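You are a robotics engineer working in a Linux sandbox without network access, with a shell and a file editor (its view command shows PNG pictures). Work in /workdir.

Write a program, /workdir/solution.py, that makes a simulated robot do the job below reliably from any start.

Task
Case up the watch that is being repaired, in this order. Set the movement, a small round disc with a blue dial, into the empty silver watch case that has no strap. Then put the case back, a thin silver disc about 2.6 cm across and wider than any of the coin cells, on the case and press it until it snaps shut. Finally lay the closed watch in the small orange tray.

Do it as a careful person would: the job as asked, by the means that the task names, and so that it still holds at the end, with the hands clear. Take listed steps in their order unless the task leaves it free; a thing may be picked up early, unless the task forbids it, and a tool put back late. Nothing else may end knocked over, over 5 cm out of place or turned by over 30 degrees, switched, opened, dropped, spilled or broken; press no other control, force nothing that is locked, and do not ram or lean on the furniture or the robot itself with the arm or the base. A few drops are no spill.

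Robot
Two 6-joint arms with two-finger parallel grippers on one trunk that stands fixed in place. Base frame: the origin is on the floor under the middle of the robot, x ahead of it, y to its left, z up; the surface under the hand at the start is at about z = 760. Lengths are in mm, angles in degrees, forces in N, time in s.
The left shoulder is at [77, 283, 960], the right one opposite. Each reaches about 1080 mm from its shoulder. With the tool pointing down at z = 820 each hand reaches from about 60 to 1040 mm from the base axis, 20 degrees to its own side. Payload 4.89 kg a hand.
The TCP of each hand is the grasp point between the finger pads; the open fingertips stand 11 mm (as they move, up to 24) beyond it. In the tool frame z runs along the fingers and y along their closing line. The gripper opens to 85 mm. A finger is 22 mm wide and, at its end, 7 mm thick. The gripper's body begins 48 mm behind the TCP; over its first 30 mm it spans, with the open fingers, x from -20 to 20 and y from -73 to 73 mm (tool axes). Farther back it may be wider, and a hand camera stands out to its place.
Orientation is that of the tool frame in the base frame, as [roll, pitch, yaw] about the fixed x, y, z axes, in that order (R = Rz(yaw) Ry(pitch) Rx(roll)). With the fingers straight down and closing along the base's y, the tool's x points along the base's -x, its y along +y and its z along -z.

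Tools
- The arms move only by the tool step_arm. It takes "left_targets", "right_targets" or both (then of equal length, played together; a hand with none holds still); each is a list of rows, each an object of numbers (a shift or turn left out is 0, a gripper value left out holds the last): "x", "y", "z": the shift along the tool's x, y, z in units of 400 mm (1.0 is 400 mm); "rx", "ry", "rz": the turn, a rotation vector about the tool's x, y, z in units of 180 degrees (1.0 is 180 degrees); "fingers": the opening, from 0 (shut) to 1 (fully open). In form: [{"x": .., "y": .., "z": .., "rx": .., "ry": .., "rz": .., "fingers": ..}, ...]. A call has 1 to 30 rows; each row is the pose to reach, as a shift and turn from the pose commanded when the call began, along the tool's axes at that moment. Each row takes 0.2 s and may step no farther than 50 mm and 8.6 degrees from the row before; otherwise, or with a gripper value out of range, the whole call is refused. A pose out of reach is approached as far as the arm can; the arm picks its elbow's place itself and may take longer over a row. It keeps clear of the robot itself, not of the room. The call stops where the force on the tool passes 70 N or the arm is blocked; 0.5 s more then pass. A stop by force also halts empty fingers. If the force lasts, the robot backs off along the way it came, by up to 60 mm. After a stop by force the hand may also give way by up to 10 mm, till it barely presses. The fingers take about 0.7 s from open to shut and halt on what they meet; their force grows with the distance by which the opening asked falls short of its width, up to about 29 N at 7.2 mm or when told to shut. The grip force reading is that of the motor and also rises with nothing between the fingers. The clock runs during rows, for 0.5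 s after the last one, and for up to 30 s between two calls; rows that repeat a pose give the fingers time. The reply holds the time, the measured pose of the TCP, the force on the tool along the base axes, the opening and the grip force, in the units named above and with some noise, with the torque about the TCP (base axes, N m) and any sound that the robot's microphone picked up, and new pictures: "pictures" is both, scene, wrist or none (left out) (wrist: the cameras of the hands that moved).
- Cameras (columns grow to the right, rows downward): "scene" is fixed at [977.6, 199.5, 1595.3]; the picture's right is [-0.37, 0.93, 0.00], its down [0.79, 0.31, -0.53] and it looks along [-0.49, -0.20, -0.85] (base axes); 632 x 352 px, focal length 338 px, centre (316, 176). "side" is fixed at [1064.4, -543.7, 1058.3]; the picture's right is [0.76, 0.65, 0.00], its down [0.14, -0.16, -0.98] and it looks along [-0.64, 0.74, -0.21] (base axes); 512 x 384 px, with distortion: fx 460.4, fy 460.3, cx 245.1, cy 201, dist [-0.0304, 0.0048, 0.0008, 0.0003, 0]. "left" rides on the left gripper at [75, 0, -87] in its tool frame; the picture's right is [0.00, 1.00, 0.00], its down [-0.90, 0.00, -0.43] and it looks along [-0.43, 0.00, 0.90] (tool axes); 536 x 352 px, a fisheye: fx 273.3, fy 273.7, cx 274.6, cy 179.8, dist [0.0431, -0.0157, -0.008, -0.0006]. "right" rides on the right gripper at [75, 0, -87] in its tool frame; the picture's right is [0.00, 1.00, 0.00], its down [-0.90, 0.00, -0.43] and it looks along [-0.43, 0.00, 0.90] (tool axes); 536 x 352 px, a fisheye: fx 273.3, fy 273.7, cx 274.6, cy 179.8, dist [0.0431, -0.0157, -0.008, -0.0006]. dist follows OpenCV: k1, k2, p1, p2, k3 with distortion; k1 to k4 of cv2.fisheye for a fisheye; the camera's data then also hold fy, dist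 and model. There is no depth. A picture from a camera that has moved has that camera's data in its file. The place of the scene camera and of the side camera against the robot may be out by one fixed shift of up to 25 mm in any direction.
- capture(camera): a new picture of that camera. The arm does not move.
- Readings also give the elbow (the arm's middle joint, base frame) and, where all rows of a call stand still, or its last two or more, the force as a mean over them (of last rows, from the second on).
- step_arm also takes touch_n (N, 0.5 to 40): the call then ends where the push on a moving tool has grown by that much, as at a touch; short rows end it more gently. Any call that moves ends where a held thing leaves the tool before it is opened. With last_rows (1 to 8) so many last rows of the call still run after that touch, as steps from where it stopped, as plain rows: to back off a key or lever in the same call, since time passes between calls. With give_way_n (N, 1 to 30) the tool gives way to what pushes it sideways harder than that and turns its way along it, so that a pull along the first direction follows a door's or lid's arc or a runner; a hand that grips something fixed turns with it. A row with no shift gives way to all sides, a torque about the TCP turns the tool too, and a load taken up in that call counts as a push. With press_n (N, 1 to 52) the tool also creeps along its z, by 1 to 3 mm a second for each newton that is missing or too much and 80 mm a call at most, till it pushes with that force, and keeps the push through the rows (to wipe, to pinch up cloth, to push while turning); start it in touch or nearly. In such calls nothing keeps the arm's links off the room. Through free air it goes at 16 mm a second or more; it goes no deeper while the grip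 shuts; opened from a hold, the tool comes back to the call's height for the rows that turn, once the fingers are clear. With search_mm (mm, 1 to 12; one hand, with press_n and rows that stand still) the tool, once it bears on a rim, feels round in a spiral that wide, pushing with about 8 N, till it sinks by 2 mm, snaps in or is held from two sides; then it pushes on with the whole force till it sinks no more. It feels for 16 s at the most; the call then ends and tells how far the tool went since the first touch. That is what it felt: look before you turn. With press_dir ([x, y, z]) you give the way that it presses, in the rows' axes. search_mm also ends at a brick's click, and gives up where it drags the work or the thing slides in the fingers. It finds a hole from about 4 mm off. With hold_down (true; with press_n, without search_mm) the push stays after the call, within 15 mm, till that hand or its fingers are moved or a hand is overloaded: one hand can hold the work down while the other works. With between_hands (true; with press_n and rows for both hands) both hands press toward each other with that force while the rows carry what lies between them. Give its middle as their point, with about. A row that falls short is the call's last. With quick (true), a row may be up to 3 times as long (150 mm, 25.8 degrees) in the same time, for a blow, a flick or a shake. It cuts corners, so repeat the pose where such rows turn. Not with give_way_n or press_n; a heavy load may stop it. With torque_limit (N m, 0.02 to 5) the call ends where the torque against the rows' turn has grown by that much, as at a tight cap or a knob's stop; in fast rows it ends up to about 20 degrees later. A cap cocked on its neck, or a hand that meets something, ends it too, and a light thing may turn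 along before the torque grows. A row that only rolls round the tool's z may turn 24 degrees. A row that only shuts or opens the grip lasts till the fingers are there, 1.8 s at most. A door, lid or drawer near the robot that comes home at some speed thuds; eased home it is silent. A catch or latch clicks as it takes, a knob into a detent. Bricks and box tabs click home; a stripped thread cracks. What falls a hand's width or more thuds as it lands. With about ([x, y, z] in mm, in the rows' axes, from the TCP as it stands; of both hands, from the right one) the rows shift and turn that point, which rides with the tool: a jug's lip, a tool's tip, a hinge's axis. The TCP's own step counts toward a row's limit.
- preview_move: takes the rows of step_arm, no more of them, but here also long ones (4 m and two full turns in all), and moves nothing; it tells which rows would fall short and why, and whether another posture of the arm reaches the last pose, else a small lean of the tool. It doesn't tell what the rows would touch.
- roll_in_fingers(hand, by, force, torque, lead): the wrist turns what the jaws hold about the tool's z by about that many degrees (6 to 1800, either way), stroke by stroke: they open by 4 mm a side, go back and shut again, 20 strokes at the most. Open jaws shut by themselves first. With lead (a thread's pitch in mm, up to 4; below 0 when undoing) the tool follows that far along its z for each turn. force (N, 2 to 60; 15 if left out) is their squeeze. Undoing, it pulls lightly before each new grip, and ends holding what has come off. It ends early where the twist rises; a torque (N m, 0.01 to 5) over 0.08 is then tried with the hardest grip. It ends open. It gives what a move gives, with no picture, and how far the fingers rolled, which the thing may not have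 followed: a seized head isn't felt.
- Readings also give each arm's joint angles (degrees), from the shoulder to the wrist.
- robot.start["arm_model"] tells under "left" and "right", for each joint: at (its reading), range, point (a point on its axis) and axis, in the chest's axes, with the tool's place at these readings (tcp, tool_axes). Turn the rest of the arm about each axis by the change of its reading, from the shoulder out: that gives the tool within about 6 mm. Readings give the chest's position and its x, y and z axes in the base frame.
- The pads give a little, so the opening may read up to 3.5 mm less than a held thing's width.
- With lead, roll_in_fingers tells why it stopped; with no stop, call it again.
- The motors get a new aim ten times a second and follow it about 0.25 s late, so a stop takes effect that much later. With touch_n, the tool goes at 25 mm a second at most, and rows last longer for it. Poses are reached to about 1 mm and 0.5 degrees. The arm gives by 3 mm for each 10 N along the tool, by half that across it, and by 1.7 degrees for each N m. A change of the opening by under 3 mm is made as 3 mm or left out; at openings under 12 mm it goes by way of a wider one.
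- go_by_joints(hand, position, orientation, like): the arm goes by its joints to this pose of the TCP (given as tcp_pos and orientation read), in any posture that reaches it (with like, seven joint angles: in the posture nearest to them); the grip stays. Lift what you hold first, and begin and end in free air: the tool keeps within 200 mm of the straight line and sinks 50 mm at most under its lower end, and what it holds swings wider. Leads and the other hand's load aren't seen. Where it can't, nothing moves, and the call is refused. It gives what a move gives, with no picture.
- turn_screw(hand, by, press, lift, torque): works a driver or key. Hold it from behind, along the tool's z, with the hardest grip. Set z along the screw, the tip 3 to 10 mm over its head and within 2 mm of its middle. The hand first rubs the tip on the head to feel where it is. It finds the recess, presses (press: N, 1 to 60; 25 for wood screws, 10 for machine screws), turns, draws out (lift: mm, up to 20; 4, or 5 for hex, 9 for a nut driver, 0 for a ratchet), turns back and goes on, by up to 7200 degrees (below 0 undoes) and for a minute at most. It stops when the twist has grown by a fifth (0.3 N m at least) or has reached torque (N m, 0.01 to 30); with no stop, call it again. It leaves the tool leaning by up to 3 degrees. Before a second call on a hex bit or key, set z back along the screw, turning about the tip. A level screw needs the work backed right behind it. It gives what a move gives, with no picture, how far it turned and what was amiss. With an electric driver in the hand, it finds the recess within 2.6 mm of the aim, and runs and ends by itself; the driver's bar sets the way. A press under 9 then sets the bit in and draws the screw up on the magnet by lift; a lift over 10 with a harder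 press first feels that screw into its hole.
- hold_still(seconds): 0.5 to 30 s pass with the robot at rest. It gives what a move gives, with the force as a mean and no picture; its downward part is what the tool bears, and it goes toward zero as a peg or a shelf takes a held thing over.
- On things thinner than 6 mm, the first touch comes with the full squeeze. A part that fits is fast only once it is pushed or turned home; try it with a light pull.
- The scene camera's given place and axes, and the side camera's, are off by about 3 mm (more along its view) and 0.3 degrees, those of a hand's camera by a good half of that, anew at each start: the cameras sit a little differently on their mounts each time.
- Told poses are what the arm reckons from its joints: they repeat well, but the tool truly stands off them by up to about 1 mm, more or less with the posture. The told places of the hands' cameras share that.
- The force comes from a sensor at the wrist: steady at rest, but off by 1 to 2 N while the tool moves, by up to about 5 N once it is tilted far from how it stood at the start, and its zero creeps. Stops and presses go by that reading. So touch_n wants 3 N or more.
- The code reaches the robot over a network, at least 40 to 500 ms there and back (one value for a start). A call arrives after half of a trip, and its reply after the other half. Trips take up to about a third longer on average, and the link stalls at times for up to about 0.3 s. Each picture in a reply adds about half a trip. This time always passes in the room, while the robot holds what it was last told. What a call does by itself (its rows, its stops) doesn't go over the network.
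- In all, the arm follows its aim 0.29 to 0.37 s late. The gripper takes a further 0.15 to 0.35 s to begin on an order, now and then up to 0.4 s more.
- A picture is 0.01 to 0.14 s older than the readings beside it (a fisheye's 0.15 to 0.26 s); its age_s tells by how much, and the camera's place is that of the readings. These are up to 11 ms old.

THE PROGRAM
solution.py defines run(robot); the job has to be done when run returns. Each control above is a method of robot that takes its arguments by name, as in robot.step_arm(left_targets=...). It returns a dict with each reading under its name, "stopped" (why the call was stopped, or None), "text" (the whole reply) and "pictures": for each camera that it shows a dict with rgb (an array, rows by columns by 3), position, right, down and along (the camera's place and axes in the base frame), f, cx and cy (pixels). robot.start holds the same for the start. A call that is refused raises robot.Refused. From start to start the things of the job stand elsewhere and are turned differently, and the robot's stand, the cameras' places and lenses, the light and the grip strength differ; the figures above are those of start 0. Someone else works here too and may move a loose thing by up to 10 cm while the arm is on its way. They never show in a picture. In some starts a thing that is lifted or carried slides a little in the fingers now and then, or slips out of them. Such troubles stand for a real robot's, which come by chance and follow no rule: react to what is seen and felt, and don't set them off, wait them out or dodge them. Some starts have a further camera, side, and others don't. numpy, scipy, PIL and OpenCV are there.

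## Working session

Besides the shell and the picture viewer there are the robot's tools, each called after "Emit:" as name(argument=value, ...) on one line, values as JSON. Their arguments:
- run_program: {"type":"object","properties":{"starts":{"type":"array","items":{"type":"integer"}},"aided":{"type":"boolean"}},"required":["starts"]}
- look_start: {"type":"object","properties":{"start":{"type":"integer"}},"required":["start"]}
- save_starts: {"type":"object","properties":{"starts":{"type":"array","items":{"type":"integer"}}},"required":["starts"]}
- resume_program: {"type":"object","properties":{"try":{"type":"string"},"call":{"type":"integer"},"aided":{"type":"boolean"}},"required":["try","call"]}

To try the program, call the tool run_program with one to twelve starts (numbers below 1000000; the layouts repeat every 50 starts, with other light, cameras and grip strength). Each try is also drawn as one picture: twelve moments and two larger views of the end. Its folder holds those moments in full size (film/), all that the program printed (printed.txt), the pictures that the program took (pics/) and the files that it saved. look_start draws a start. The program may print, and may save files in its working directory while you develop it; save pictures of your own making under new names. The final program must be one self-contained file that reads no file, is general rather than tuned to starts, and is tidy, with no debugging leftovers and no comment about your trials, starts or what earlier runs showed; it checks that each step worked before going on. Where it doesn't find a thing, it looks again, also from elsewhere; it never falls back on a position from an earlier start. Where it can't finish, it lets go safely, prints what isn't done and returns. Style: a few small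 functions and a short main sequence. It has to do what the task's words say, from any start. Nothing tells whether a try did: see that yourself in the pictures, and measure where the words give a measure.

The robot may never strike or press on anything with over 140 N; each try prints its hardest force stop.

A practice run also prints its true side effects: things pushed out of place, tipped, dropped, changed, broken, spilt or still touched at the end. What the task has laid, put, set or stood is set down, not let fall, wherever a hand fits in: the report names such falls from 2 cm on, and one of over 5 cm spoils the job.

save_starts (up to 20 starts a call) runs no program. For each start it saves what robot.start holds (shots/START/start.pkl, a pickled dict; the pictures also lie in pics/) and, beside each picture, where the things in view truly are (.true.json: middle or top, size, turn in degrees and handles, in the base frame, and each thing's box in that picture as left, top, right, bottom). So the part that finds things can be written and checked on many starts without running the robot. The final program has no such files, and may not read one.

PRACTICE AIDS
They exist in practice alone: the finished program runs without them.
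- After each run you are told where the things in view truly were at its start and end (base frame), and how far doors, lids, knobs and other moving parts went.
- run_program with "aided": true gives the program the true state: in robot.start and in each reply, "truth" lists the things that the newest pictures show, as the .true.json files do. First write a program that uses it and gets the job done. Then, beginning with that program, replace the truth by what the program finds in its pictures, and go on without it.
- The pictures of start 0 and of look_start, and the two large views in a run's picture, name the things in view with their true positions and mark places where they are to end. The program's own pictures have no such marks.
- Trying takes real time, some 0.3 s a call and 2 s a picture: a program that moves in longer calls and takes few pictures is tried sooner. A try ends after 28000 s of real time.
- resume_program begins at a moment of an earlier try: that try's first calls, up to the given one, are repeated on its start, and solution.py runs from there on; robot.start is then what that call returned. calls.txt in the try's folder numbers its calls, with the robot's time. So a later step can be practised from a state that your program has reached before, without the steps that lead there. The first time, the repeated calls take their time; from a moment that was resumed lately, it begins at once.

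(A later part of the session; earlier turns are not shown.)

```bash
cd /workdir && ls && wc -l sol.py && sed -n 1,330p sol.py
```

```text
core.py
crop.py
data.py
dbg.py
dbgq.py
exp.py
exp_aided.py
fix.pkl
geo.py
kp.py
kq.py
lib0.py
lib1.py
main0.py
mont.py
pics
runs
shots
sn.py
sol.py
sol_v1.py
sol_v2.py
solution.py
spy.py
start0
t1.py
t10.py
t11.py
t12.py
t13.py
t14.py
t15.py
t16.py
t17.py
t18.py
t19.py
t2.py
t20.py
t21.py
t22.py
t23.py
t24.py
t25.py
t26.py
t27.py
t28.py
t29.py
t3.py
t30.py
t3w.py
t4.py
t5.py
t6.py
t7.py
t8.py
t9.py
v
vis.py
x1.py
x2.py
x3.py
x4.py
x5.py
x6.py
x7.py
xh.py
854 sol.py
"""Case up a watch: movement into the case, back pressed shut, closed watch into the orange tray."""
from collections import namedtuple
from functools import cached_property

import cv2
import numpy as np
from scipy import ndimage, optimize, spatial
from scipy.spatial.transform import Rotation

TABLE = 760.0
TRAVEL = 1060.0                     # at this height of the TCP the hand clears everything on the bench
REACH = 912.0                       # the upright hand takes things up to this far from its arm's base
TIP = 24.3                          # the nearly shut fingertips stand this far beyond the TCP
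FINGER_ROW = 200                    # the fingers show below this row of a hand camera's picture
WOOD = np.array([150, 120, 95])     # pictures are balanced so that the table has this colour
UP = np.array([0.0, 0.0, 1.0])
YAWS = np.arange(-95, 96, 5)
TRAY_SIDES = np.array([60, 70])
# Fingers, knuckles, body, camera and plug as rounded boxes in the tool's axes:
# middle along x, half sizes along x and y, rounding, height of the underside above the fingertips.
HAND_BOXES = np.array([[0, 11, 26, 0, 0], [0, 20, 58, 0, 30], [0, 0, 0, 44, 68],
                       [75, 35, 45, 0, 100], [-50, 20, 40, 0, 100]])

# A thing as seen from above: its radius, the heights at which that may lie, the coolness of its middle, how well it
# must match from afar, the opening to take it with and its apparent radius between the fingers.
Part = namedtuple('Part', 'name radius heights coolness likeness opening held bore lugs',
                  defaults=(None, None, None, None, 0, False))
MOVEMENT = Part('movement', 10.6, (763, 770), (0.48, 2), 0.88, 26, 10.82)
BACK = Part('case back', 13.15, (770.5, 761), (0.2, 0.6), 0.75, 34, 13.18)
EMPTY_CASE = Part('watch case', 13.5, (765.5,), (-0.2, 0.3), 0.5, bore=10, lugs=True)
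FILLED_CASE = Part('watch case', 13.5, (765.5,), (0.48, 2), 0.75, lugs=True)
WATCH = Part('watch case', 13.6, (765.5, 770), (0.2, 0.65), 0.75, 36, lugs=True)
TRAY = Part('orange tray', None, (777,))

# Where a thing is; after a close look also the way its lugs or short sides point, the hand's yaw and the picture.
Sight = namedtuple('Sight', 'centre axis yaw view', defaults=(None, None, None))


class Trouble(Exception):
    """A step went wrong and may be tried again."""


# Geometry and colour

def heading(yaw):
    return np.array([np.cos(np.radians(yaw)), np.sin(np.radians(yaw))])


def bearing(way):
    return np.degrees(np.arctan2(way[1], way[0]))


def gap(a, b):
    """The level distance between places."""
    return np.linalg.norm(np.asarray(a)[..., :2] - np.asarray(b)[..., :2], axis=-1)


def skew(yaw, axis):
    """The angle between two lines."""
    return abs((yaw - axis + 90) % 180 - 90)


def level(centre, z, along, across, yaw=0):
    """A level grid of points; its rows step along the heading and its columns across it."""
    a, b = np.meshgrid(along, across, indexing='ij')
    flat = np.asarray(centre[:2]) + a[..., None] * heading(yaw) + b[..., None] * heading(yaw + 90)
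    return np.dstack([flat, np.full(a.shape, z)])


def square(centre, z, half, step):
    ticks = np.arange(-half, half + step / 2, step)
    return level(centre, z, ticks, ticks)


def rings(centre, z, radii):
    """Points on level circles; rows go round in steps of 4 degrees and columns outward."""
    x, y = heading(np.arange(90) * 4)[..., None] * radii
    return np.dstack([centre[0] + x, centre[1] + y, np.full_like(x, z)])


def blur(image, sigma):
    return cv2.GaussianBlur(np.asarray(image, np.float32), (0, 0), sigma)


def shrunk(mask, size):
    return cv2.erode(mask.astype(np.uint8), np.ones((size, size)))


def coolness(colours):
    """About 0 for the table, 0.3 for steel, more for blue and below 0 for orange."""
    def tint(rgb):
        return np.log((0.75 * rgb[..., 0] + 0.25 * rgb[..., 1] + 8) / (rgb[..., 2] + 8))
    return (tint(WOOD) - tint(colours)).astype(np.float32)


def strangeness(colours):
    """How unlike bare wood each colour is."""
    brightness = np.log((colours.mean(-1) + 5) / WOOD.mean())
    return np.maximum(np.abs(coolness(colours)) - 0.08, 0) + np.maximum(np.abs(brightness) - 0.35, 0)


# Pictures

class View:
    """A hand camera's picture; fix is the turn (degrees) and shift (mm) that correct its told place."""

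    def __init__(self, picture, fix):
        self.picture = picture
        told = np.column_stack([picture['right'], picture['down'], picture['along']])
        self.axes = told @ Rotation.from_rotvec(fix[:3], degrees=True).as_matrix()
        self.eye = np.asarray(picture['position']) + told @ fix[3:]

    def raw(self, points, rows=FINGER_ROW):
        """The picture's colours at the points, and which of them show above the given row."""
        p = self.picture
        x, y, z = np.moveaxis((points - self.eye) @ self.axes, -1, 0)
        r = np.hypot(x, y) + 1e-9
        angle = np.minimum(np.arctan2(r, z), 1.3)
        bent = angle * (1 + sum(k * angle ** (2 * i + 2) for i, k in enumerate(p['dist'])))
        u, v = np.float32(p['cx'] + p['f'] * bent * x / r), np.float32(p['cy'] + p['fy'] * bent * y / r)
        colours = cv2.remap(p['rgb'].astype(np.float32), u, v, cv2.INTER_CUBIC, borderMode=cv2.BORDER_REPLICATE)
        return np.clip(colours, 0, 255), (bent < 1) & (u > 1) & (u < p['rgb'].shape[1] - 2) & (v > 1) & (v < rows)

    @cached_property
    def balance(self):
        """The gains that turn the commonest colour on the table into WOOD."""
        colours, seen = self.raw(square(self.eye + 60 * self.axes[:, 2], TABLE, 180, 3))
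        colours, cool = colours[seen], coolness(colours[seen])
        common = np.ones(len(cool), bool)
        for _ in range(8):
            common = np.abs(cool - np.quantile(cool[common], 0.5, method='lower')) < 0.12
        return WOOD / np.maximum(np.median(colours[common], 0), 1)

    def colours(self, points, rows=FINGER_ROW):
        colours, seen = self.raw(points, rows)
        return colours * self.balance, seen

    def on_table(self, rays):
        """Where rays, given in the camera's axes, meet the table."""
        rays = rays @ self.axes.T
        return self.eye[:2] + rays[:, :2] * (TABLE - self.eye[2]) / rays[:, 2:]


def grain(colours):
    """Fine texture as a grey picture, free of light and shade."""
    grey = np.log(colours.mean(-1) + 10)
    fine = blur(grey, 0.8) - blur(grey, 5)
    return np.clip(128 + 45 * fine / np.sqrt(blur(fine ** 2, 12) + 1e-4), 0, 255).astype(np.uint8)


def grain_matches(first, second, step=0.6):
    """Rays of two views that meet the same specks of the table."""
    plane = square(first.eye + [30, 0, 0], TABLE, 110, step)
    (a, in_a), (b, in_b) = first.raw(plane), second.raw(plane)
    specks = cv2.goodFeaturesToTrack(grain(a), 300, 0.01, 8, mask=shrunk(in_a & in_b, 25), blockSize=15)
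    if specks is None:
        return np.zeros((2, 0, 3))
    moved, found, error = cv2.calcOpticalFlowPyrLK(grain(a), grain(b), specks, None, winSize=(25, 25), maxLevel=2)
    good = (found[:, 0] == 1) & (error[:, 0] < 25)
    return [(plane[0, 0] + step * np.c_[cells[good, 0, ::-1], np.zeros(good.sum())] - view.eye) @ view.axes
            for cells, view in ((specks, first), (moved, second))]


def fit_camera(pictures):
    """The small correction under which the table's grain lies in the same place in all pictures."""
    def gaps(fix):
        apart = [View(pictures[0], fix).on_table(a) - View(picture, fix).on_table(b)
                 for picture, (a, b) in zip(pictures[1:], matches)]
        return np.r_[np.vstack(apart).ravel(), np.tile(fix / [4, 4, 4, 30, 30, 50], 30)]

    fix = np.zeros(6)
    for _ in range(2):
        matches = [grain_matches(View(pictures[0], fix), View(picture, fix)) for picture in pictures[1:]]
        fix = optimize.least_squares(gaps, fix, loss='cauchy', f_scale=0.2).x
    return fix


class Relief:
    """The surfaces that two views from the same height show, by stereo."""

    def __init__(self, first, second, step=1.5, depths=80):
        way = (second.eye - first.eye)[:2]
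        plane = level(first.eye + [60, 0, 0], TABLE - 15, np.arange(-400 - depths * step, 400, step),
                      np.arange(-400, 400, step), bearing(way)).swapaxes(0, 1)
        (a, in_a), (b, in_b) = first.raw(plane, FINGER_ROW + 15), second.raw(plane, FINGER_ROW + 15)
        b = np.clip(b * a[in_a & in_b].mean(0) / b[in_a & in_b].mean(0), 0, 255)
        matcher = cv2.StereoSGBM_create(0, depths, 5, P1=600, P2=2400, disp12MaxDiff=1, uniquenessRatio=15,
                                        speckleWindowSize=60, speckleRange=1)
        shift = np.maximum(matcher.compute(a.astype(np.uint8, order='C'), b.astype(np.uint8, order='C')) / 16, 0)
        partner = np.maximum(np.arange(shift.shape[1]) - np.rint(shift).astype(int), 0)
        good = (shift > 0) & (shrunk(in_a, 7) & np.take_along_axis(shrunk(in_b, 7), partner, 1) > 0)
        textured = np.abs(np.gradient(blur(a.mean(-1), 0.8), axis=1)) > 2.5
        points = plane + (shift / (shift + np.linalg.norm(way) / step))[..., None] * (first.eye - plane)
        self.raised = np.unique(np.rint(points[good & textured & (points[..., 2] > TABLE + 12)] / 3), axis=0) * 3
        self.heights = np.where(good, ndimage.maximum_filter(points[..., 2] * good, 5), np.inf)
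        self.eye, self.corner = first.eye, plane[0, 0].copy()
        self.to_cells = (plane[[1, 0], [0, 1]] - self.corner) / step ** 2

    def confirms(self, points):
        return np.isfinite(spatial.KDTree(self.raised).query(points, distance_upper_bound=5)[0])

    def sees_through(self, points):
        behind = self.eye + (points - self.eye) * (self.corner[2] - self.eye[2]) / (points[:, 2:] - self.eye[2])
        cells = self.to_cells @ (behind - self.corner).T
        return ndimage.map_coordinates(self.heights, cells, order=0, cval=np.inf) < points[:, 2] - 20


def find_obstacles(sweeps):
    """The highest point of each column on which the pairs of views agree. Tall things may reach out of view."""
    reliefs = [Relief(*pair) for views in sweeps for pair in zip(views, views[1:])]
    points = np.vstack([relief.raised for relief in reliefs])
    points = points[sum(relief.confirms(points) for relief in reliefs) >= 2]
    points = points[sum(relief.sees_through(points) for relief in reliefs) < 2]
    points = points[np.argsort(-points[:, 2])]
    points[points[:, 2] > TABLE + 145, 2] = TRAVEL - 60
    return points[np.unique(np.rint(points[:, :2] / 6), axis=0, return_index=True)[1]]


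def mosaic(views, z):
    """Points of the bench, a millimetre apart, and their colours blended from the views most nearly above."""
    plane = level([0, 0], z, np.arange(220, 1000), np.arange(-520, 520))
    weights = np.full(plane.shape[:2] + (1,), 1e-5)
    total = weights * WOOD
    for view in views:
        near = np.abs(plane[:, 0, 0] - view.eye[0] - 90) < 190
        if near.any():
            colours, seen = view.colours(plane[near])
            weight = (seen * np.exp(-(gap(plane[near], view.eye + [30, 0, 0]) / 130) ** 2))[..., None]
            total[near] += weight * colours
            weights[near] += weight
    return plane, total / weights


def low_things(views):
    """Points over whatever is not bare wood, at a height that stereo would miss."""
    plane, colours = mosaic(views, TABLE + 3)
    return plane[::6, ::6][blur(strangeness(colours), 2)[::6, ::6] > 0.08] + 7 * UP


def discs(plane, colours, part, likeness):
    """The places in a mosaic that look like the part, the best first."""
    def mean(image, kernel):
        return cv2.filter2D(image, -1, np.float32(kernel / window.sum()))

    size = int(part.radius) + 12
    radius = np.hypot(*np.mgrid[-size:size + 1, -size:size + 1])
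    window = radius <= size
    shape = blur((radius >= part.bore) & (radius < part.radius), 1.5)
    shape = (shape - shape[window].mean()) * window / shape[window].std()
    cool = coolness(colours)
    score = mean(cool, shape) / np.sqrt(mean(cool ** 2, window) - mean(cool, window) ** 2 + 0.03 ** 2)
    middle = blur(cool, 4)
    score[(middle < part.coolness[0]) | (middle > part.coolness[1])] = 0
    peaks = (score > likeness) & (score == ndimage.maximum_filter(score, 41))
    return list(plane[peaks][np.argsort(-score[peaks]), :2])


def candidates(views, part, likeness):
    plane, colours = mosaic(views, part.heights[0])
    if part is TRAY:
        return [centre for centre, _ in tray_shapes(plane, colours)][:1]
    return discs(plane, colours, part, likeness)


def fit_circle(view, guess, z, radius, reach, arcs=None):
    """Centre and radius of the outline of a grey or blue disc, and the share of that outline that was seen.

    With arcs, the yaw of the hand that holds the disc, only the edge between the fingers is used.
    """
    step = 0.1
    radii = radius + np.arange(-reach - 2, reach + 2, step)
    angles = np.arange(90) * 4
    used = np.ones(90, bool) if arcs is None else skew(angles, arcs) < 48
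    basis = np.c_[heading(angles).T, np.ones(90)][used]
    centre = np.array(guess[:2], float)
    for span, stride in ((reach, 0.3), (0.6, 0.15)):
        colours, seen = view.colours(rings(centre, z, radii), FINGER_ROW + (0 if arcs is None else 100))
        warmth = colours @ [0.75, 0.25, -0.95]
        edge = ndimage.gaussian_filter(warmth, (1, 3), order=(0, 1), mode=('wrap', 'nearest')) * seen / step
        edge = edge[used] / max(np.median(warmth[used, -10:]), 20)
        shifts = np.arange(-span, span + 0.01, stride)
        trials = np.stack(np.meshgrid(shifts, shifts, [-0.15, 0, 0.15]), -1).reshape(-1, 3)
        index = np.clip(np.rint((radius + trials @ basis.T - radii[0]) / step).astype(int), 0, len(radii) - 1)
        best = trials[np.minimum(edge, 0.5)[np.arange(len(basis)), index].mean(1).argmax()]
        near = np.maximum(edge, 0) ** 2 * (np.abs(radii - radius - (basis @ best)[:, None]) < 1.2)
        found = near @ radii / (near.sum(1) + 1e-9) - radius
        weight = np.minimum(np.sqrt(near.max(1)) / 0.4, 1)
        fit = optimize.least_squares(lambda q: weight * (basis @ q - found), best, loss='cauchy', f_scale=0.15).x
        centre = centre + fit[:2]
    return centre, radius + fit[2], np.mean((np.abs(basis @ fit - found) < 0.35) & (weight > 0.3))


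def recognise(view, part, guess, reach):
    """The middle of the part's top, if a disc of its size and colour lies near the guess."""
    for z in part.heights:
        centre, radius, share = fit_circle(view, guess, z, part.radius, reach)
        middle = np.median(coolness(view.colours(square(centre, z, 5, 0.5))[0]))
        coloured = part.lugs or part.coolness[0] < middle < part.coolness[1]
        if share > 0.45 and abs(radius - part.radius) < 0.6 and coloured:
            return np.r_[centre, z]


def lug_axis(view, centre):
    """The direction in which a case's two pairs of lugs point."""
    def contrast(yaw):
        colours, _ = view.colours(level(centre, TABLE + 4, np.r_[-17.5:-14:0.5, 14.5:18:0.5],
                                        [-10.5, -7.5, -6.5, -3.5, 3.5, 6.5, 7.5, 10.5], yaw))
        return coolness(colours).mean(0) @ [-1, 1, 1, -1, -1, 1, 1, -1]
    return max(range(-90, 90, 2), key=contrast)


def tray_shapes(plane, colours):
    """Middles of the orange patches shaped like the tray, with the direction of their short sides, the best first."""
    cool = blur(coolness(colours), 1.5)
    found = []
    for limit in (-0.2, -0.35, -0.55):
        for cells in cv2.findContours(np.uint8(cool < limit), cv2.RETR_EXTERNAL, cv2.CHAIN_APPROX_NONE)[0]:
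            outline = np.float32(plane[cells[:, 0, 1], cells[:, 0, 0], :2])
            centre, sides, yaw = cv2.minAreaRect(outline)
            misfit = np.abs(np.sort(sides) - TRAY_SIDES).max()
            if misfit < 9 and cv2.contourArea(outline) > 0.84 * np.prod(sides):
                found.append((misfit, centre, yaw + 90 * (sides[0] > sides[1])))
    return [(np.array(centre), yaw) for _, centre, yaw in sorted(found)]


def tray_outlines(guess, *views):
    """The tray shapes round the guess; what the first view does not show is taken from the next."""
    plane = square(guess, TRAY.heights[0], 90, 1)
    colours = WOOD
    for view in views[::-1]:
```

```bash
cd /workdir && sed -n 330,900p sol.py
```

```text
    for view in views[::-1]:
        shown, seen = view.colours(plane)
        colours = np.where(seen[..., None], shown, colours)
    return tray_shapes(plane, colours)


def clutter(view, centre, part, yaw):
    """How much lies where the open fingers would come down beside the part."""
    beside = np.arange(part.radius + 2.5, part.opening / 2 + 10, 0.5)
    colours, seen = view.colours(level(centre, TABLE, np.arange(-13, 13.1, 0.5), np.r_[-beside, beside], yaw))
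    return np.where(seen, strangeness(colours), 0.02).mean()


def held_offset(view, hand):
    """Where the held disc sits beside the TCP. If it has slid up or down in the fingers, its size tells how far."""
    z = hand.place[2] - hand.hang
    centre, radius, _ = fit_circle(view, hand.place, z, hand.load.radius, 7, arcs=hand.yaw)
    if abs(radius / hand.load.held - 1) > 0.021:
        centre = view.eye[:2] + (centre - view.eye[:2]) * hand.load.held / radius
    return centre - hand.place[:2]


def tray_holds_watch(tray):
    colours, _ = tray.view.colours(level(tray.centre, TABLE + 9, np.arange(-24, 25), np.arange(-29, 30), tray.axis))
    return np.sum(coolness(colours) > 0) > 350


# The robot

class Hand:
    """One arm with its camera. The tool points down; at yaw 0 it closes along y."""

    def __init__(self, robot, side, bench):
        self.robot, self.side, self.bench, self.reply = robot, side, bench, robot.start
        self.sign = 1 if side == 'left' else -1
        self.base = np.array([60.0, 420.0 * self.sign])
        self.fix = np.zeros(6)
        self.load = None
        self.hang = 0

    def read(self, name):
        return self.reply[f'{self.side}_{name}']

    @property
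    def place(self):
        return np.array(self.read('tcp_pos'), float)

    @property
    def yaw(self):
        return self.read('orientation')[2] % 360 - 180

    @property
    def to_tool(self):
        return Rotation.from_euler('xyz', self.read('orientation'), degrees=True).inv()

    def within_reach(self, place):
        """The nearest point at that height that the upright hand can get to."""
        limit = np.hypot(np.sqrt(812 ** 2 - (place[2] - 718) ** 2) + 100, 127)
        return np.r_[self.base + (place[:2] - self.base) * min(1, limit / gap(place, self.base)), place[2]]

    def ceiling(self, places):
        """The greatest heights that the upright hand can get to over the places."""
        stretch = np.sqrt(np.maximum(gap(places, self.base) ** 2 - 127 ** 2, 0)) - 100
        return 718 + np.sqrt(np.maximum(813 ** 2 - stretch ** 2, 0))

    def call(self, rows, **options):
        self.reply = self.robot.step_arm(**{f'{self.side}_targets': rows}, **options)
        self.bench.snapped |= 'heard: snap' in self.reply['text']
        stopped = self.reply['stopped']
        if self.load and ('left the tool' in str(stopped) or self.read('width') < self.load.radius):
            lost, self.load = self.load, None
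            self.bench.sights[lost.name] = Sight(self.place)
            raise Trouble(f'the {lost.name} slipped out of the fingers')
        if stopped and not options:
            raise Trouble(f'the {self.side} hand was stopped: {stopped}')
        return stopped

    def step(self, path, **options):
        """One call; each row of the path is a shift in the base frame and a turn, from where the hand is."""
        path = np.array(path, float)
        rows = np.c_[self.to_tool.apply(path[:, :3]) / 400, -path[:, 3] / 180]
        return self.call([dict(zip(('x', 'y', 'z', 'rz'), row)) for row in rows], **options)

    def lean(self, angle):
        """Leans the fingers outward by the angle; 0 sets them upright."""
        turn = self.to_tool * Rotation.from_euler('xyz', [180, angle, 180 + self.yaw], degrees=True)
        self.call([dict(zip(('rx', 'ry', 'rz'), row)) for row in np.linspace(0, turn.as_rotvec() / np.pi, 6)[1:]])

    def grip(self, opening):
        self.call([dict(fingers=opening / 85)])
        return self.read('width')

    def follow(self, poses, pace, rest=0, **options):
        """Goes through poses (x, y, z, yaw) by so many mm a row; returns why it was stopped, if it was."""
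        poses = np.vstack([np.r_[self.place, self.yaw], poses])
        legs = np.diff(poses, axis=0)
        rows = np.r_[0, np.cumsum(np.maximum(np.linalg.norm(legs[:, :3], axis=1) / pace, np.abs(legs[:, 3]) / 7.5))]
        count = max(np.ceil(rows[-1]), 1)
        path = np.column_stack([np.interp(np.arange(1, count + rest + 1) * rows[-1] / count, rows, values)
                                for values in poses.T])
        for first in range(0, len(path), 30):
            stopped = self.step(path[first:first + 30] - np.r_[self.place, self.yaw], **options)
            if stopped:
                return stopped

    def go(self, place, pace, rest=0, **options):
        return self.follow([np.r_[place, self.yaw]], pace, rest, **options)

    def rise(self, z, pace=45):
        z = min(z, self.ceiling(self.place))
        for _ in range(3):
            if self.place[2] < z - 2:
                self.go([*self.place[:2], z], pace)

    def fly(self, place, yaw):
        """Goes over the things on the bench toward the place. A load is kept as low as they allow."""
        lowest = self.bench.safe_height([*place[:2], yaw])
        goal = self.within_reach([*place[:2], lowest if self.load else max(place[2], lowest)])
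        poses = self.bench.route(self, np.r_[goal[:2], yaw])
        safe = np.array([self.bench.safe_height(pose) for pose in poses])
        if self.load:
            heights = ndimage.grey_dilation(safe, structure=[-24, -12, 0, 0, 0, -12, -24], mode='nearest')
        else:
            heights = np.full_like(safe, max(*safe, goal[2], self.place[2], TABLE + 190 * (len(poses) > 12)))
        heights = np.minimum(heights, self.ceiling(poses))
        if np.all(heights > safe - 1):
            pace = 20 if self.load else 45
            self.rise(heights[0], pace)
            self.follow(np.insert(poses, 2, heights, axis=1), pace)
            goal[2] = max(goal[2], safe[-1])
            if self.place[2] > goal[2] + 3 and self.go(goal, 45, touch_n=6):
                raise Trouble(f'something is in the way of the {self.side} hand')

    def hover(self, spot, yaw):
        self.fly([*spot[:2], TABLE + 45], yaw)
        if gap(self.place, spot) > 4:
            raise Trouble(f'the {self.side} hand cannot get there')

    def touch(self, spot, start, lowest):
        """Feels straight down between two heights of the fingertips; returns their height at the touch."""
        if not self.go([*spot[:2], start + TIP], 5, touch_n=4):
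            self.go([*spot[:2], start + TIP], 5, rest=1)
            if not self.go([*spot[:2], lowest + TIP], 0.5, touch_n=3):
                raise Trouble('the fingers found nothing under them')
        return self.place[2] + 0.3 * max(self.read('force')[2], 0) - TIP

    def settle(self, place):
        """Comes down on the place again and again until the joints' stickiness leaves little error."""
        self.go(place + 3 * UP, 10)
        self.go(place, 1, rest=2)
        for attempt in range(15):
            error = place - self.place
            if np.linalg.norm(error * [1, 1, 0.6]) < 0.25 + 0.02 * attempt:
                break
            self.step([[*(0.6 * error + lift * UP), 0] for lift in (3, 3, 2, 1, 0, 0, 0)])

    def release(self):
        self.load = None
        self.grip(self.read('width') + 4.5)
        self.go(self.place + 12 * UP, 3)

    def picture(self):
        self.step(np.zeros((3, 4)))
        return View(self.robot.capture(camera=self.side)['pictures'][self.side], self.fix)

    def look(self, place, yaw, past=0):
        """A picture from the place, or from so far past it that the camera is more nearly above it."""
        self.fly([*(place[:2] + past * heading(yaw)), place[2]], yaw)
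        return self.picture()

    def sweep(self, xs, y, z):
        """Pictures along a zigzag."""
        return [self.look([x, y + 35 * self.sign * (i % 2), z], 0) for i, x in enumerate(xs)]

    def calibrate(self):
        """Corrects the camera's told place from pictures of bare table."""
        spot = np.r_[self.bench.clear_spot() + [45, 0], TABLE]
        poses = (([0, 0, 70], 0), ([0, 0, 70], -60), ([0, 0, 70], 60), ([-50, 0, 70], 0), ([0, 50, 70], 0),
                 ([-30, 30, 45], 0), ([-20, 0, 140], 0))
        self.fix = fit_camera([self.look(spot + shift, yaw).picture for shift, yaw in poses])


class Bench:
    """What is known of the table: where the parts were last seen, and what stands in the hands' way."""

    def __init__(self, robot):
        self.hands = [Hand(robot, side, self) for side in ('right', 'left')]
        self.hand = self.hands[1]
        self.obstacles = np.zeros((0, 3))
        self.sights = {}
        self.views = []
        self.surveys = 0
        self.snapped = False

    def switch_to(self, hand):
        if hand is not self.hand:
            self.hand.fly([330, 680 * self.hand.sign, TRAVEL + 40], 0)
            self.hand = hand

    def survey(self):
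        """Both hands picture their halves of the bench, each time along other lines."""
        for hand in self.hands:
            hand.rise(TRAVEL)
        sweeps = []
        for hand in sorted(self.hands, key=lambda hand: hand is self.hand):
            self.switch_to(hand)
            sweeps.append(hand.sweep(range(860, 250, -50), hand.sign * (160, 90, 260)[self.surveys % 3], TRAVEL))
        self.surveys += 1
        self.views = sum(sweeps, [])
        self.obstacles = np.vstack([self.obstacles, find_obstacles(sweeps), low_things(self.views)])

    def where(self, part):
        """Where the part was last seen, else where the survey shows it."""
        while part.name not in self.sights:
            found = candidates(self.views, part, part.likeness)
            if found:
                self.sights[part.name] = Sight(found[0])
            elif self.surveys < 3:
                self.survey()
            else:
                raise Trouble(f'the {part.name} is nowhere to be seen')
        return self.sights[part.name].centre[:2]

    def guesses(self, part):
        """Where the part should be, then what looks like it nearby, then anywhere on the bench."""
        last = self.where(part)
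        yield last
        views = self.hand.sweep(np.unique(np.maximum(last[0] + np.arange(-90, 200, 65), 260)), last[1], TABLE + 150)
        yield from [place for place in candidates(views, part, 0.4) if gap(place, last) < 140][:2]
        if not self.hand.load and self.surveys < 6:
            self.survey()
            yield from candidates(self.views, part, part.likeness)[:3]

    def hand_for(self, *places):
        """The hand that can well reach these places, calibrated and with the other one out of its way."""
        stretch = {hand: gap(places, hand.base).max() for hand in self.hands}
        if not self.hand.load and stretch[self.hand] > REACH - 40:
            self.switch_to(min(stretch, key=stretch.get))
        if not self.hand.fix.any():
            self.hand.calibrate()
        return self.hand

    def clear_spot(self):
        """The middle of the barest stretch of table close to the working hand's side of the robot."""
        plane, colours = mosaic(self.views, TABLE)
        handy = (np.abs(plane[..., :2] - [400, 100 * self.hand.sign]) < [80, 220]).all(-1)
        return plane[handy][blur(strangeness(colours), 50)[handy].argmin(), :2]

    def mark_tray(self, tray):
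        """Puts the tray's true outline in the place of its rough stereo points."""
        keep = (gap(self.obstacles, tray.centre) > 50) | (self.obstacles[:, 2] > TABLE + 35)
        top = level(tray.centre, TABLE + 18, *np.linspace(-TRAY_SIDES / 2, TRAY_SIDES / 2, 12).T, tray.axis)
        self.obstacles = np.vstack([self.obstacles[keep], top.reshape(-1, 3)])

    def meeting_heights(self, pose, margin, lean=0):
        """For each box of a hand at x, y and yaw, the fingertips' height at which it would meet something."""
        near = self.obstacles[np.abs(self.obstacles[:, :2] - pose[:2]).max(1) < 200]
        away = near[:, :2] - pose[:2]
        middle, half_x, half_y, rounding, underside = HAND_BOXES.T[..., None]
        cos, sin = heading(lean)
        x = np.abs(away @ heading(pose[2]) + cos * middle + sin * underside) - half_x
        y = np.abs(away @ heading(pose[2] + 90)) - half_y
        under = np.hypot(np.maximum(x, 0), np.maximum(y, 0)) < rounding + margin
        underside = cos * underside - sin * (middle + half_x + rounding - HAND_BOXES[0, 1])
        return np.max(under * (near[:, 2] - underside), axis=1, initial=TABLE)

    def safe_height(self, pose):
        """The lowest height of the TCP at which a hand may fly at x, y and yaw."""
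        return max(self.meeting_heights(pose, 11).max(), TABLE + 4) + 8 + TIP

    def route(self, hand, goal):
        """Poses (x, y, yaw) that lead to the goal; a loaded hand keeps to the lanes where it can stay low."""
        start = np.r_[hand.place[:2], hand.yaw]
        line = np.linspace(start, goal, int(max(gap(start, goal), abs(goal[2] - start[2])) / 15) + 2)
        if not hand.load or gap(start, goal) < 60:
            return line
        lanes = np.arange(-264, 265, 12)
        poses = line[:, None] + lanes[:, None] * np.r_[heading(bearing(goal - start) + 90), 0]
        heights = np.apply_along_axis(self.safe_height, 2, poses)
        barred = (heights > hand.ceiling(poses)) | (poses[..., 0] < 250)
        costs = 1 + ((heights - heights.min()) / 15) ** 2 + 1000 * barred
        swerve = np.abs(lanes[:, None] - lanes)
        lengths = np.where(swerve <= 24, np.hypot(15, swerve), np.inf)
        totals = [np.where(lanes == 0, 0, np.inf)]
        for cost in costs[1:-1]:
            totals.append((totals[-1] + lengths * cost[:, None]).min(1))
        chosen = [len(lanes) // 2]
        for total, cost in zip(totals[::-1], costs[::-1]):
            chosen.append((total + lengths[chosen[-1]] * cost[chosen[-1]]).argmin())
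        return poses[np.arange(len(line)), chosen[::-1]]

    def best_yaw(self, place, drawback=lambda yaw: 0):
        """The yaw that leaves the hand most room at the place and when looking at it."""
        def cost(yaw):
            tight, wide = (np.sum(self.meeting_heights([*place[:2], yaw], margin) - TABLE) for margin in (5, 20))
            past = place[:2] + 40 * heading(yaw)
            looking = max(self.safe_height([*past, yaw]) - TABLE - 60, 0) + max(gap(past, self.hand.base) - REACH, 0)
            return tight + 0.3 * (wide + looking) + drawback(yaw) + 0.02 * abs(yaw - self.hand.yaw)
        return min(YAWS, key=cost)


# Finding and moving the parts

def inspect_disc(hand, part, guess):
    """Two close looks; the second one from the yaw at which the hand is to work there."""
    def drawback(yaw):
        return part.lugs * (skew(yaw, axis) / 4) ** 2 + (400 * clutter(view, centre, part, yaw) if part.opening else 0)

    known = hand.bench.sights[part.name].yaw
    view = hand.look([*guess, TABLE + 70], hand.bench.best_yaw(guess) if known is None else known, past=30)
    centre = recognise(view, part, guess, 8)
    if centre is None:
        return None
    axis = lug_axis(view, centre)
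    yaw = hand.bench.best_yaw(centre, drawback)
    view = hand.look([*centre[:2], TABLE + 48], yaw, past=40)
    centre = recognise(view, part, centre, 4)
    return None if centre is None else Sight(centre, axis, yaw, view)


def inspect_tray(hand, part, guess):
    view = hand.look([*guess, TABLE + 85], hand.bench.best_yaw(guess), past=45)
    for centre, axis in tray_outlines(guess, view):
        hand.bench.mark_tray(Sight(centre, axis))
        return Sight(centre, axis, hand.bench.best_yaw(centre, lambda yaw: (skew(yaw, axis) / 4) ** 2), view)


def draw_near(hand, part, guess):
    """Hooks a disc that lies too far for the upright hand with leaning fingers and slides it within reach."""
    yaw, lean = bearing(guess - hand.base), (gap(guess, hand.base) - REACH + 22) / 4
    near, hook = hand.base + (REACH - 12) * heading(yaw), (part.radius + 15 - 0.45 * lean) * heading(yaw)
    room = all(hand.bench.meeting_heights([*spot, yaw], 5, lean)[1:].max() <= TABLE
               for spot in np.linspace(near, guess, 8) + hook)
    if hand.load or lean > 28 or not room:
        return None
    hand.grip(13)
    hand.hover(near, yaw)
    hand.rise(TABLE + 65)
    hand.lean(lean)
    hand.go([*(guess + hook), TABLE + 65], 10)
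    centre = recognise(hand.picture(), part, guess, 8)
    if centre is not None:
        hand.touch(centre[:2] + hook, TABLE + 10, TABLE - 5)
        hand.follow([[*spot + hook, hand.place[2] + 1, hand.yaw] for spot in (centre[:2], near)], 4)
        hand.bench.sights[part.name] = Sight(near)
    hand.follow([[*spot, TABLE + 65, hand.yaw] for spot in (hand.place[:2], near)], 10)
    hand.lean(0)
    return None if centre is None else near


def find(bench, part):
    """Looks closely at each likely place in turn."""
    for guess in bench.guesses(part):
        hand = bench.hand_for(guess)
        if gap(guess, hand.base) > REACH - 4 and part is not TRAY:
            guess = draw_near(hand, part, guess)
        sight = None if guess is None else (inspect_tray if part is TRAY else inspect_disc)(hand, part, guess)
        if sight:
            bench.sights[part.name] = sight
            return sight
    raise Trouble(f'the {part.name} was not found')


def pick(hand, part, sight):
    """Takes a disc by its edge, with the fingertips just below it or on what it lies on."""
    centre = sight.centre
    hand.grip(part.opening)
    hand.hover(centre, sight.yaw)
    ground = hand.touch(centre, min(centre[2] + 2, TABLE + 6), TABLE - 5)
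    lift = min(ground, TABLE) + centre[2] - TABLE - 3.5 - ground
    if lift > 1 and not part.lugs:
        hand.go([*centre[:2], ground + TIP + lift], 3, rest=2)
    if ground > centre[2] or abs(hand.grip(0) - 2 * part.radius + 0.3) > 2:
        hand.grip(part.opening)
        raise Trouble(f'the fingers missed the {part.name}')
    hand.load, hand.hang = part, hand.place[2] - centre[2]
    hand.go(hand.place + 10 * UP, 3)


def set_down(hand, spot, yaw):
    """Lowers the load till it bears on what is below, and lets go."""
    name = hand.load.name
    hand.hover(spot, yaw)
    hand.touch(spot, TABLE + 10, TABLE - 5)
    hand.go(hand.place + 0.3 * UP, 1)
    hand.bench.sights[name] = Sight(spot)
    hand.release()


def put_on_case(hand, case):
    """Centres the held disc on the case, with the fingertips just over the rim, and lets go."""
    aim = case.centre[:2] - held_offset(case.view, hand)
    hand.hover(aim, case.yaw)
    rim = hand.touch(aim, TABLE + 12, TABLE + 3)
    hand.settle(np.r_[aim, rim + TIP + 0.6])
    hand.bench.sights[hand.load.name] = Sight(case.centre)
    hand.release()


def gather(hand, case, part):
    """Centres a disc that lies askew on the case by closing the fingers round it across, along and across the lugs."""
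    across, along = ((0, 2, 26), (90, 5, 28)) if part is BACK else ((0, 7, 21.5), (90, 7, 21.5))
    for turn, tips, opening in (across, along, across):
        hand.grip(46)
        hand.hover(case.centre, (case.axis + turn + 90) % 180 - 90)
        if not hand.go([*case.centre[:2], TABLE + tips + TIP - 0.3], 2, rest=2, touch_n=4):
            for width in np.linspace(39, opening, 4):
                hand.grip(width)
            hand.grip(46)
        hand.rise(TABLE + 45, 3)


def lies_right(hand, case, part):
    """Whether the disc lies in the middle of the case."""
    view = hand.look([*case.centre[:2], TABLE + 50], case.yaw, past=45)
    outline = recognise(view, WATCH, case.centre, 3)
    if outline is None:
        return False
    cool = blur(coolness(view.colours(rings(outline, TABLE + 7, np.arange(3, 9.5, 0.5)))[0]), 1.5)
    if part is BACK:
        return gap(outline, case.centre) < 1.5 and np.median(cool) > 0.15 and np.ptp(cool) < 0.6
    dial, _, share = fit_circle(view, outline, TABLE + 6, part.radius, 3)
    return np.median(cool) > part.coolness[0] and share > 0.4 and gap(dial, outline) < 1.5


def set_on_case(bench, part, case_part):
    """The case is looked at before the disc is fetched, so that the loaded hand need not search."""
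    bench.hand_for(bench.where(part), bench.where(case_part))
    if bench.sights[case_part.name].view is None:
        find(bench, case_part)
    if not bench.hand.load:
        sight = find(bench, part)
        if gap(sight.centre, bench.where(case_part)) > 12:
            pick(bench.hand, part, sight)
    if bench.hand.load:
        put_on_case(bench.hand, find(bench, case_part))
    case = bench.sights[case_part.name]
    if not lies_right(bench.hand, case, part):
        gather(bench.hand, case, part)
        if not lies_right(bench.hand, case, part):
            raise Trouble(f'the {part.name} does not lie right on the case')


def press_until_snap(hand):
    """Raises the push in steps, to about 63 N at the most, till the snap is heard."""
    for force in (20, 30, 38, 45, 52):
        if not hand.bench.snapped:
            hand.step(np.zeros((6, 4)), press_n=force)
    for _ in range(6):
        if not hand.bench.snapped and hand.read('force')[2] < 60:
            hand.step([[0, 0, -1, 0]] * 4, touch_n=20)


# The job

def set_movement(bench):
    set_on_case(bench, MOVEMENT, EMPTY_CASE)


def set_back(bench):
    set_on_case(bench, BACK, FILLED_CASE)


def press_shut(bench):
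    watch = find(bench, WATCH)
    hand = bench.hand
    hand.grip(0)
    hand.hover(watch.centre, watch.yaw)
    loose = hand.touch(watch.centre, TABLE + 14, TABLE + 5)
    press_until_snap(hand)
    hand.rise(TABLE + 50, 5)
    hand.lean(0)
    if not bench.snapped and hand.touch(watch.centre, TABLE + 14, TABLE + 5) > loose - 0.7:
        gather(hand, watch, BACK)
        raise Trouble('the back did not snap shut')


def lay_in_tray(bench):
    if not bench.hand.load:
        bench.hand_for(bench.where(WATCH), bench.where(TRAY))
        if tray_holds_watch(find(bench, TRAY)):
            return
        watch = find(bench, WATCH)
        pick(bench.hand, WATCH, watch)
    hand, tray = bench.hand, bench.sights[TRAY.name]
    view = hand.look([*tray.centre, TABLE], tray.yaw)
    if not any(gap(centre, tray.centre) < 5 for centre, _ in tray_outlines(tray.centre, view, tray.view)):
        set_down(hand, bench.clear_spot(), hand.yaw)
        raise Trouble('the tray is no longer where it was')
    set_down(hand, tray.centre, tray.yaw)
    if not tray_holds_watch(find(bench, TRAY)):
        raise Trouble('the watch does not lie in the tray')


def stand_clear(bench):
    """Sets down what is still held, on bare table, and lifts the hand away."""
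    hand = bench.hand
    if hand.load:
        set_down(hand, bench.clear_spot(), hand.yaw)
    hand.rise(TRAVEL)


def persist(bench, step, attempts=7):
    """Tries a step until its own checks pass; tells whether they did."""
    for attempt in range(attempts):
        try:
            if attempt:
                bench.hand.rise(TABLE + 50, 5)
                bench.hand.lean(0)
            step(bench)
            return True
        except Trouble as trouble:
            print(f'Trouble: {trouble}.')
    return False


def run(robot):
    bench = Bench(robot)
    steps = [(Bench.survey, 'surveying the bench'), (set_movement, 'setting the movement into the case'),
             (set_back, 'putting the back on'), (press_shut, 'pressing it shut'),
             (lay_in_tray, 'laying the watch in the tray')]
    while steps and persist(bench, steps[0][0]):
        steps.pop(0)
    persist(bench, stand_clear)
    print('Not done: ' + ', '.join(name for _, name in steps) + '.' if steps else 'The closed watch lies in the tray.')
```

```bash
cd /workdir && cat spy.py xh.py
```

```text
# ---- development wrapper
import pickle, time
np.set_printoptions(precision=2, suppress=True, linewidth=200)
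NAMES={'movement':'watch movement','case back':'case back','watch case':'watch case','orange tray':'orange parts tray'}
class Spy:
    def __init__(s,robot): s.r=robot;s.start=robot.start;s.Refused=robot.Refused;s.T={t['name']:t for t in robot.start.get('truth',[])};s.n=0;s.keep=[]
    def __getattr__(s,k):
        def f(**kw):
            r=getattr(s.r,k)(**kw);s.n+=1
            for t in r.get('truth',[]): s.T[t['name']]=t
            if k=='capture': s.keep.append((s.n,r['pictures'][kw['camera']],{n:s.T[n] for n in set(NAMES.values()) if n in s.T}))
            else:
                heard=[l for l in r['text'].split('\n') if l.startswith('heard')]
                if heard or (r['stopped'] and 'as was asked' not in r['stopped']): log('!!',str(r['stopped'])[:90],heard,r['left_tcp_pos'],r['right_tcp_pos'])
            return r
        return f
LOG=[]
def log(*a): LOG.append(' '.join(str(x) for x in (SPY.n,)+a))
def tr(n):
    t=SPY.T.get(n)
    return '' if not t else f"[{n[-6:]} {t.get('centre',t.get('top'))} y{t['yaw']} t{t.get('tilt')}]"
def wrap_fn(owner,name,fmt):
    old=owner[name] if isinstance(owner,dict) else getattr(owner,name)
    def new(*a,**k):
        r=old(*a,**k);m=fmt(r,*a,**k)
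        if m: log(name,m)
        return r
    owner.__setitem__(name,new) if isinstance(owner,dict) else setattr(owner,name,new)
G=globals()
wrap_fn(G,'fit_circle',lambda r,v,g,z,rad,reach,arcs=None:f"  z{z:.1f} R{rad} -> {r[0]} r{r[1]:.2f} sh{r[2]:.2f}"+(f" in hand {r[0]-g[:2]}" if arcs is not None else ''))
wrap_fn(G,'recognise',lambda r,v,p,g,reach:f"{p.name} {r} {tr(NAMES[p.name])}")
wrap_fn(G,'inspect_tray',lambda r,h,p,g:f"{r and r[:3]} {tr(NAMES[p.name])}")
wrap_fn(G,'inspect_disc',lambda r,h,p,g:f"{h.side} {p.name} guess {g} axis,yaw {r and r[1:3]} hand {h.place} {h.read('orientation')}")
wrap_fn(G,'candidates',lambda r,v,p,l:f"{p.name} {len(v)} {np.array(r[:3]).round().tolist()}")
wrap_fn(G,'fit_camera',lambda r,p:f"{r}")
wrap_fn(G,'draw_near',lambda r,h,p,g:f"{g} -> {r} {h.place} {h.read('orientation')}")
wrap_fn(G,'put_on_case',lambda r,h,c:f"{h.read('orientation')}")
wrap_fn(G,'gather',lambda r,h,c,p:f"{p.name}")
wrap_fn(G,'lies_right',lambda r,h,c,p:f"{r} "+' '.join(tr(n) for n in('watch case','watch movement','case back')))
wrap_fn(G,'tray_holds_watch',lambda r,t:f"{r}")
wrap_fn(G,'pick',lambda r,h,p,s:f"{p.name} w{h.read('width')} hang {h.hang:.1f}")
wrap_fn(Hand,'touch',lambda r,h,s,a,b:f"{r:.2f} at {h.place} off {h.place[:2]-s[:2]}")
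wrap_fn(Hand,'settle',lambda r,h,p:f"{h.place-p}")
wrap_fn(Hand,'follow',lambda r,h,p,*a,**k:h.load and len(p)>5 and f"{len(p)} poses from {np.round(p[0])} to {np.round(p[-1])} top {np.max(np.array(p)[:,2])-TIP-TABLE:.0f}")
wrap_fn(Hand,'step',lambda r,h,p,**o:('press_n' in o or o.get('touch_n')==20) and f"press {o} {h.read('force')} {h.place}")
_print=print
def print(*a): log('PRINT',*a);_print(SPY.n,*a)
_run=run
def run(robot):
    global SPY
    SPY=Spy(robot);t=time.process_time()
    try: _run(SPY)
    finally:
        log('cpu',round(time.process_time()-t),*[tr(n) for n in set(NAMES.values())])
        open('log.txt','w').write('\n'.join(LOG)+'\n');pickle.dump(SPY.keep,open('keep.pkl','wb'))


# ---- experiment helpers
def setup(robot,side,fix):
    b=Bench(robot);h=b.hands[side=='left'];b.hand=h;h.fix=np.array(fix);return b,h
def true(n):
    t=SPY.T[n];return np.array(t.get('centre',t.get('top')),float)
def raw(h,rows,**o):
    h.reply=h.robot.step_arm(**{h.side+'_targets':rows},**o);return h.reply['stopped']
```

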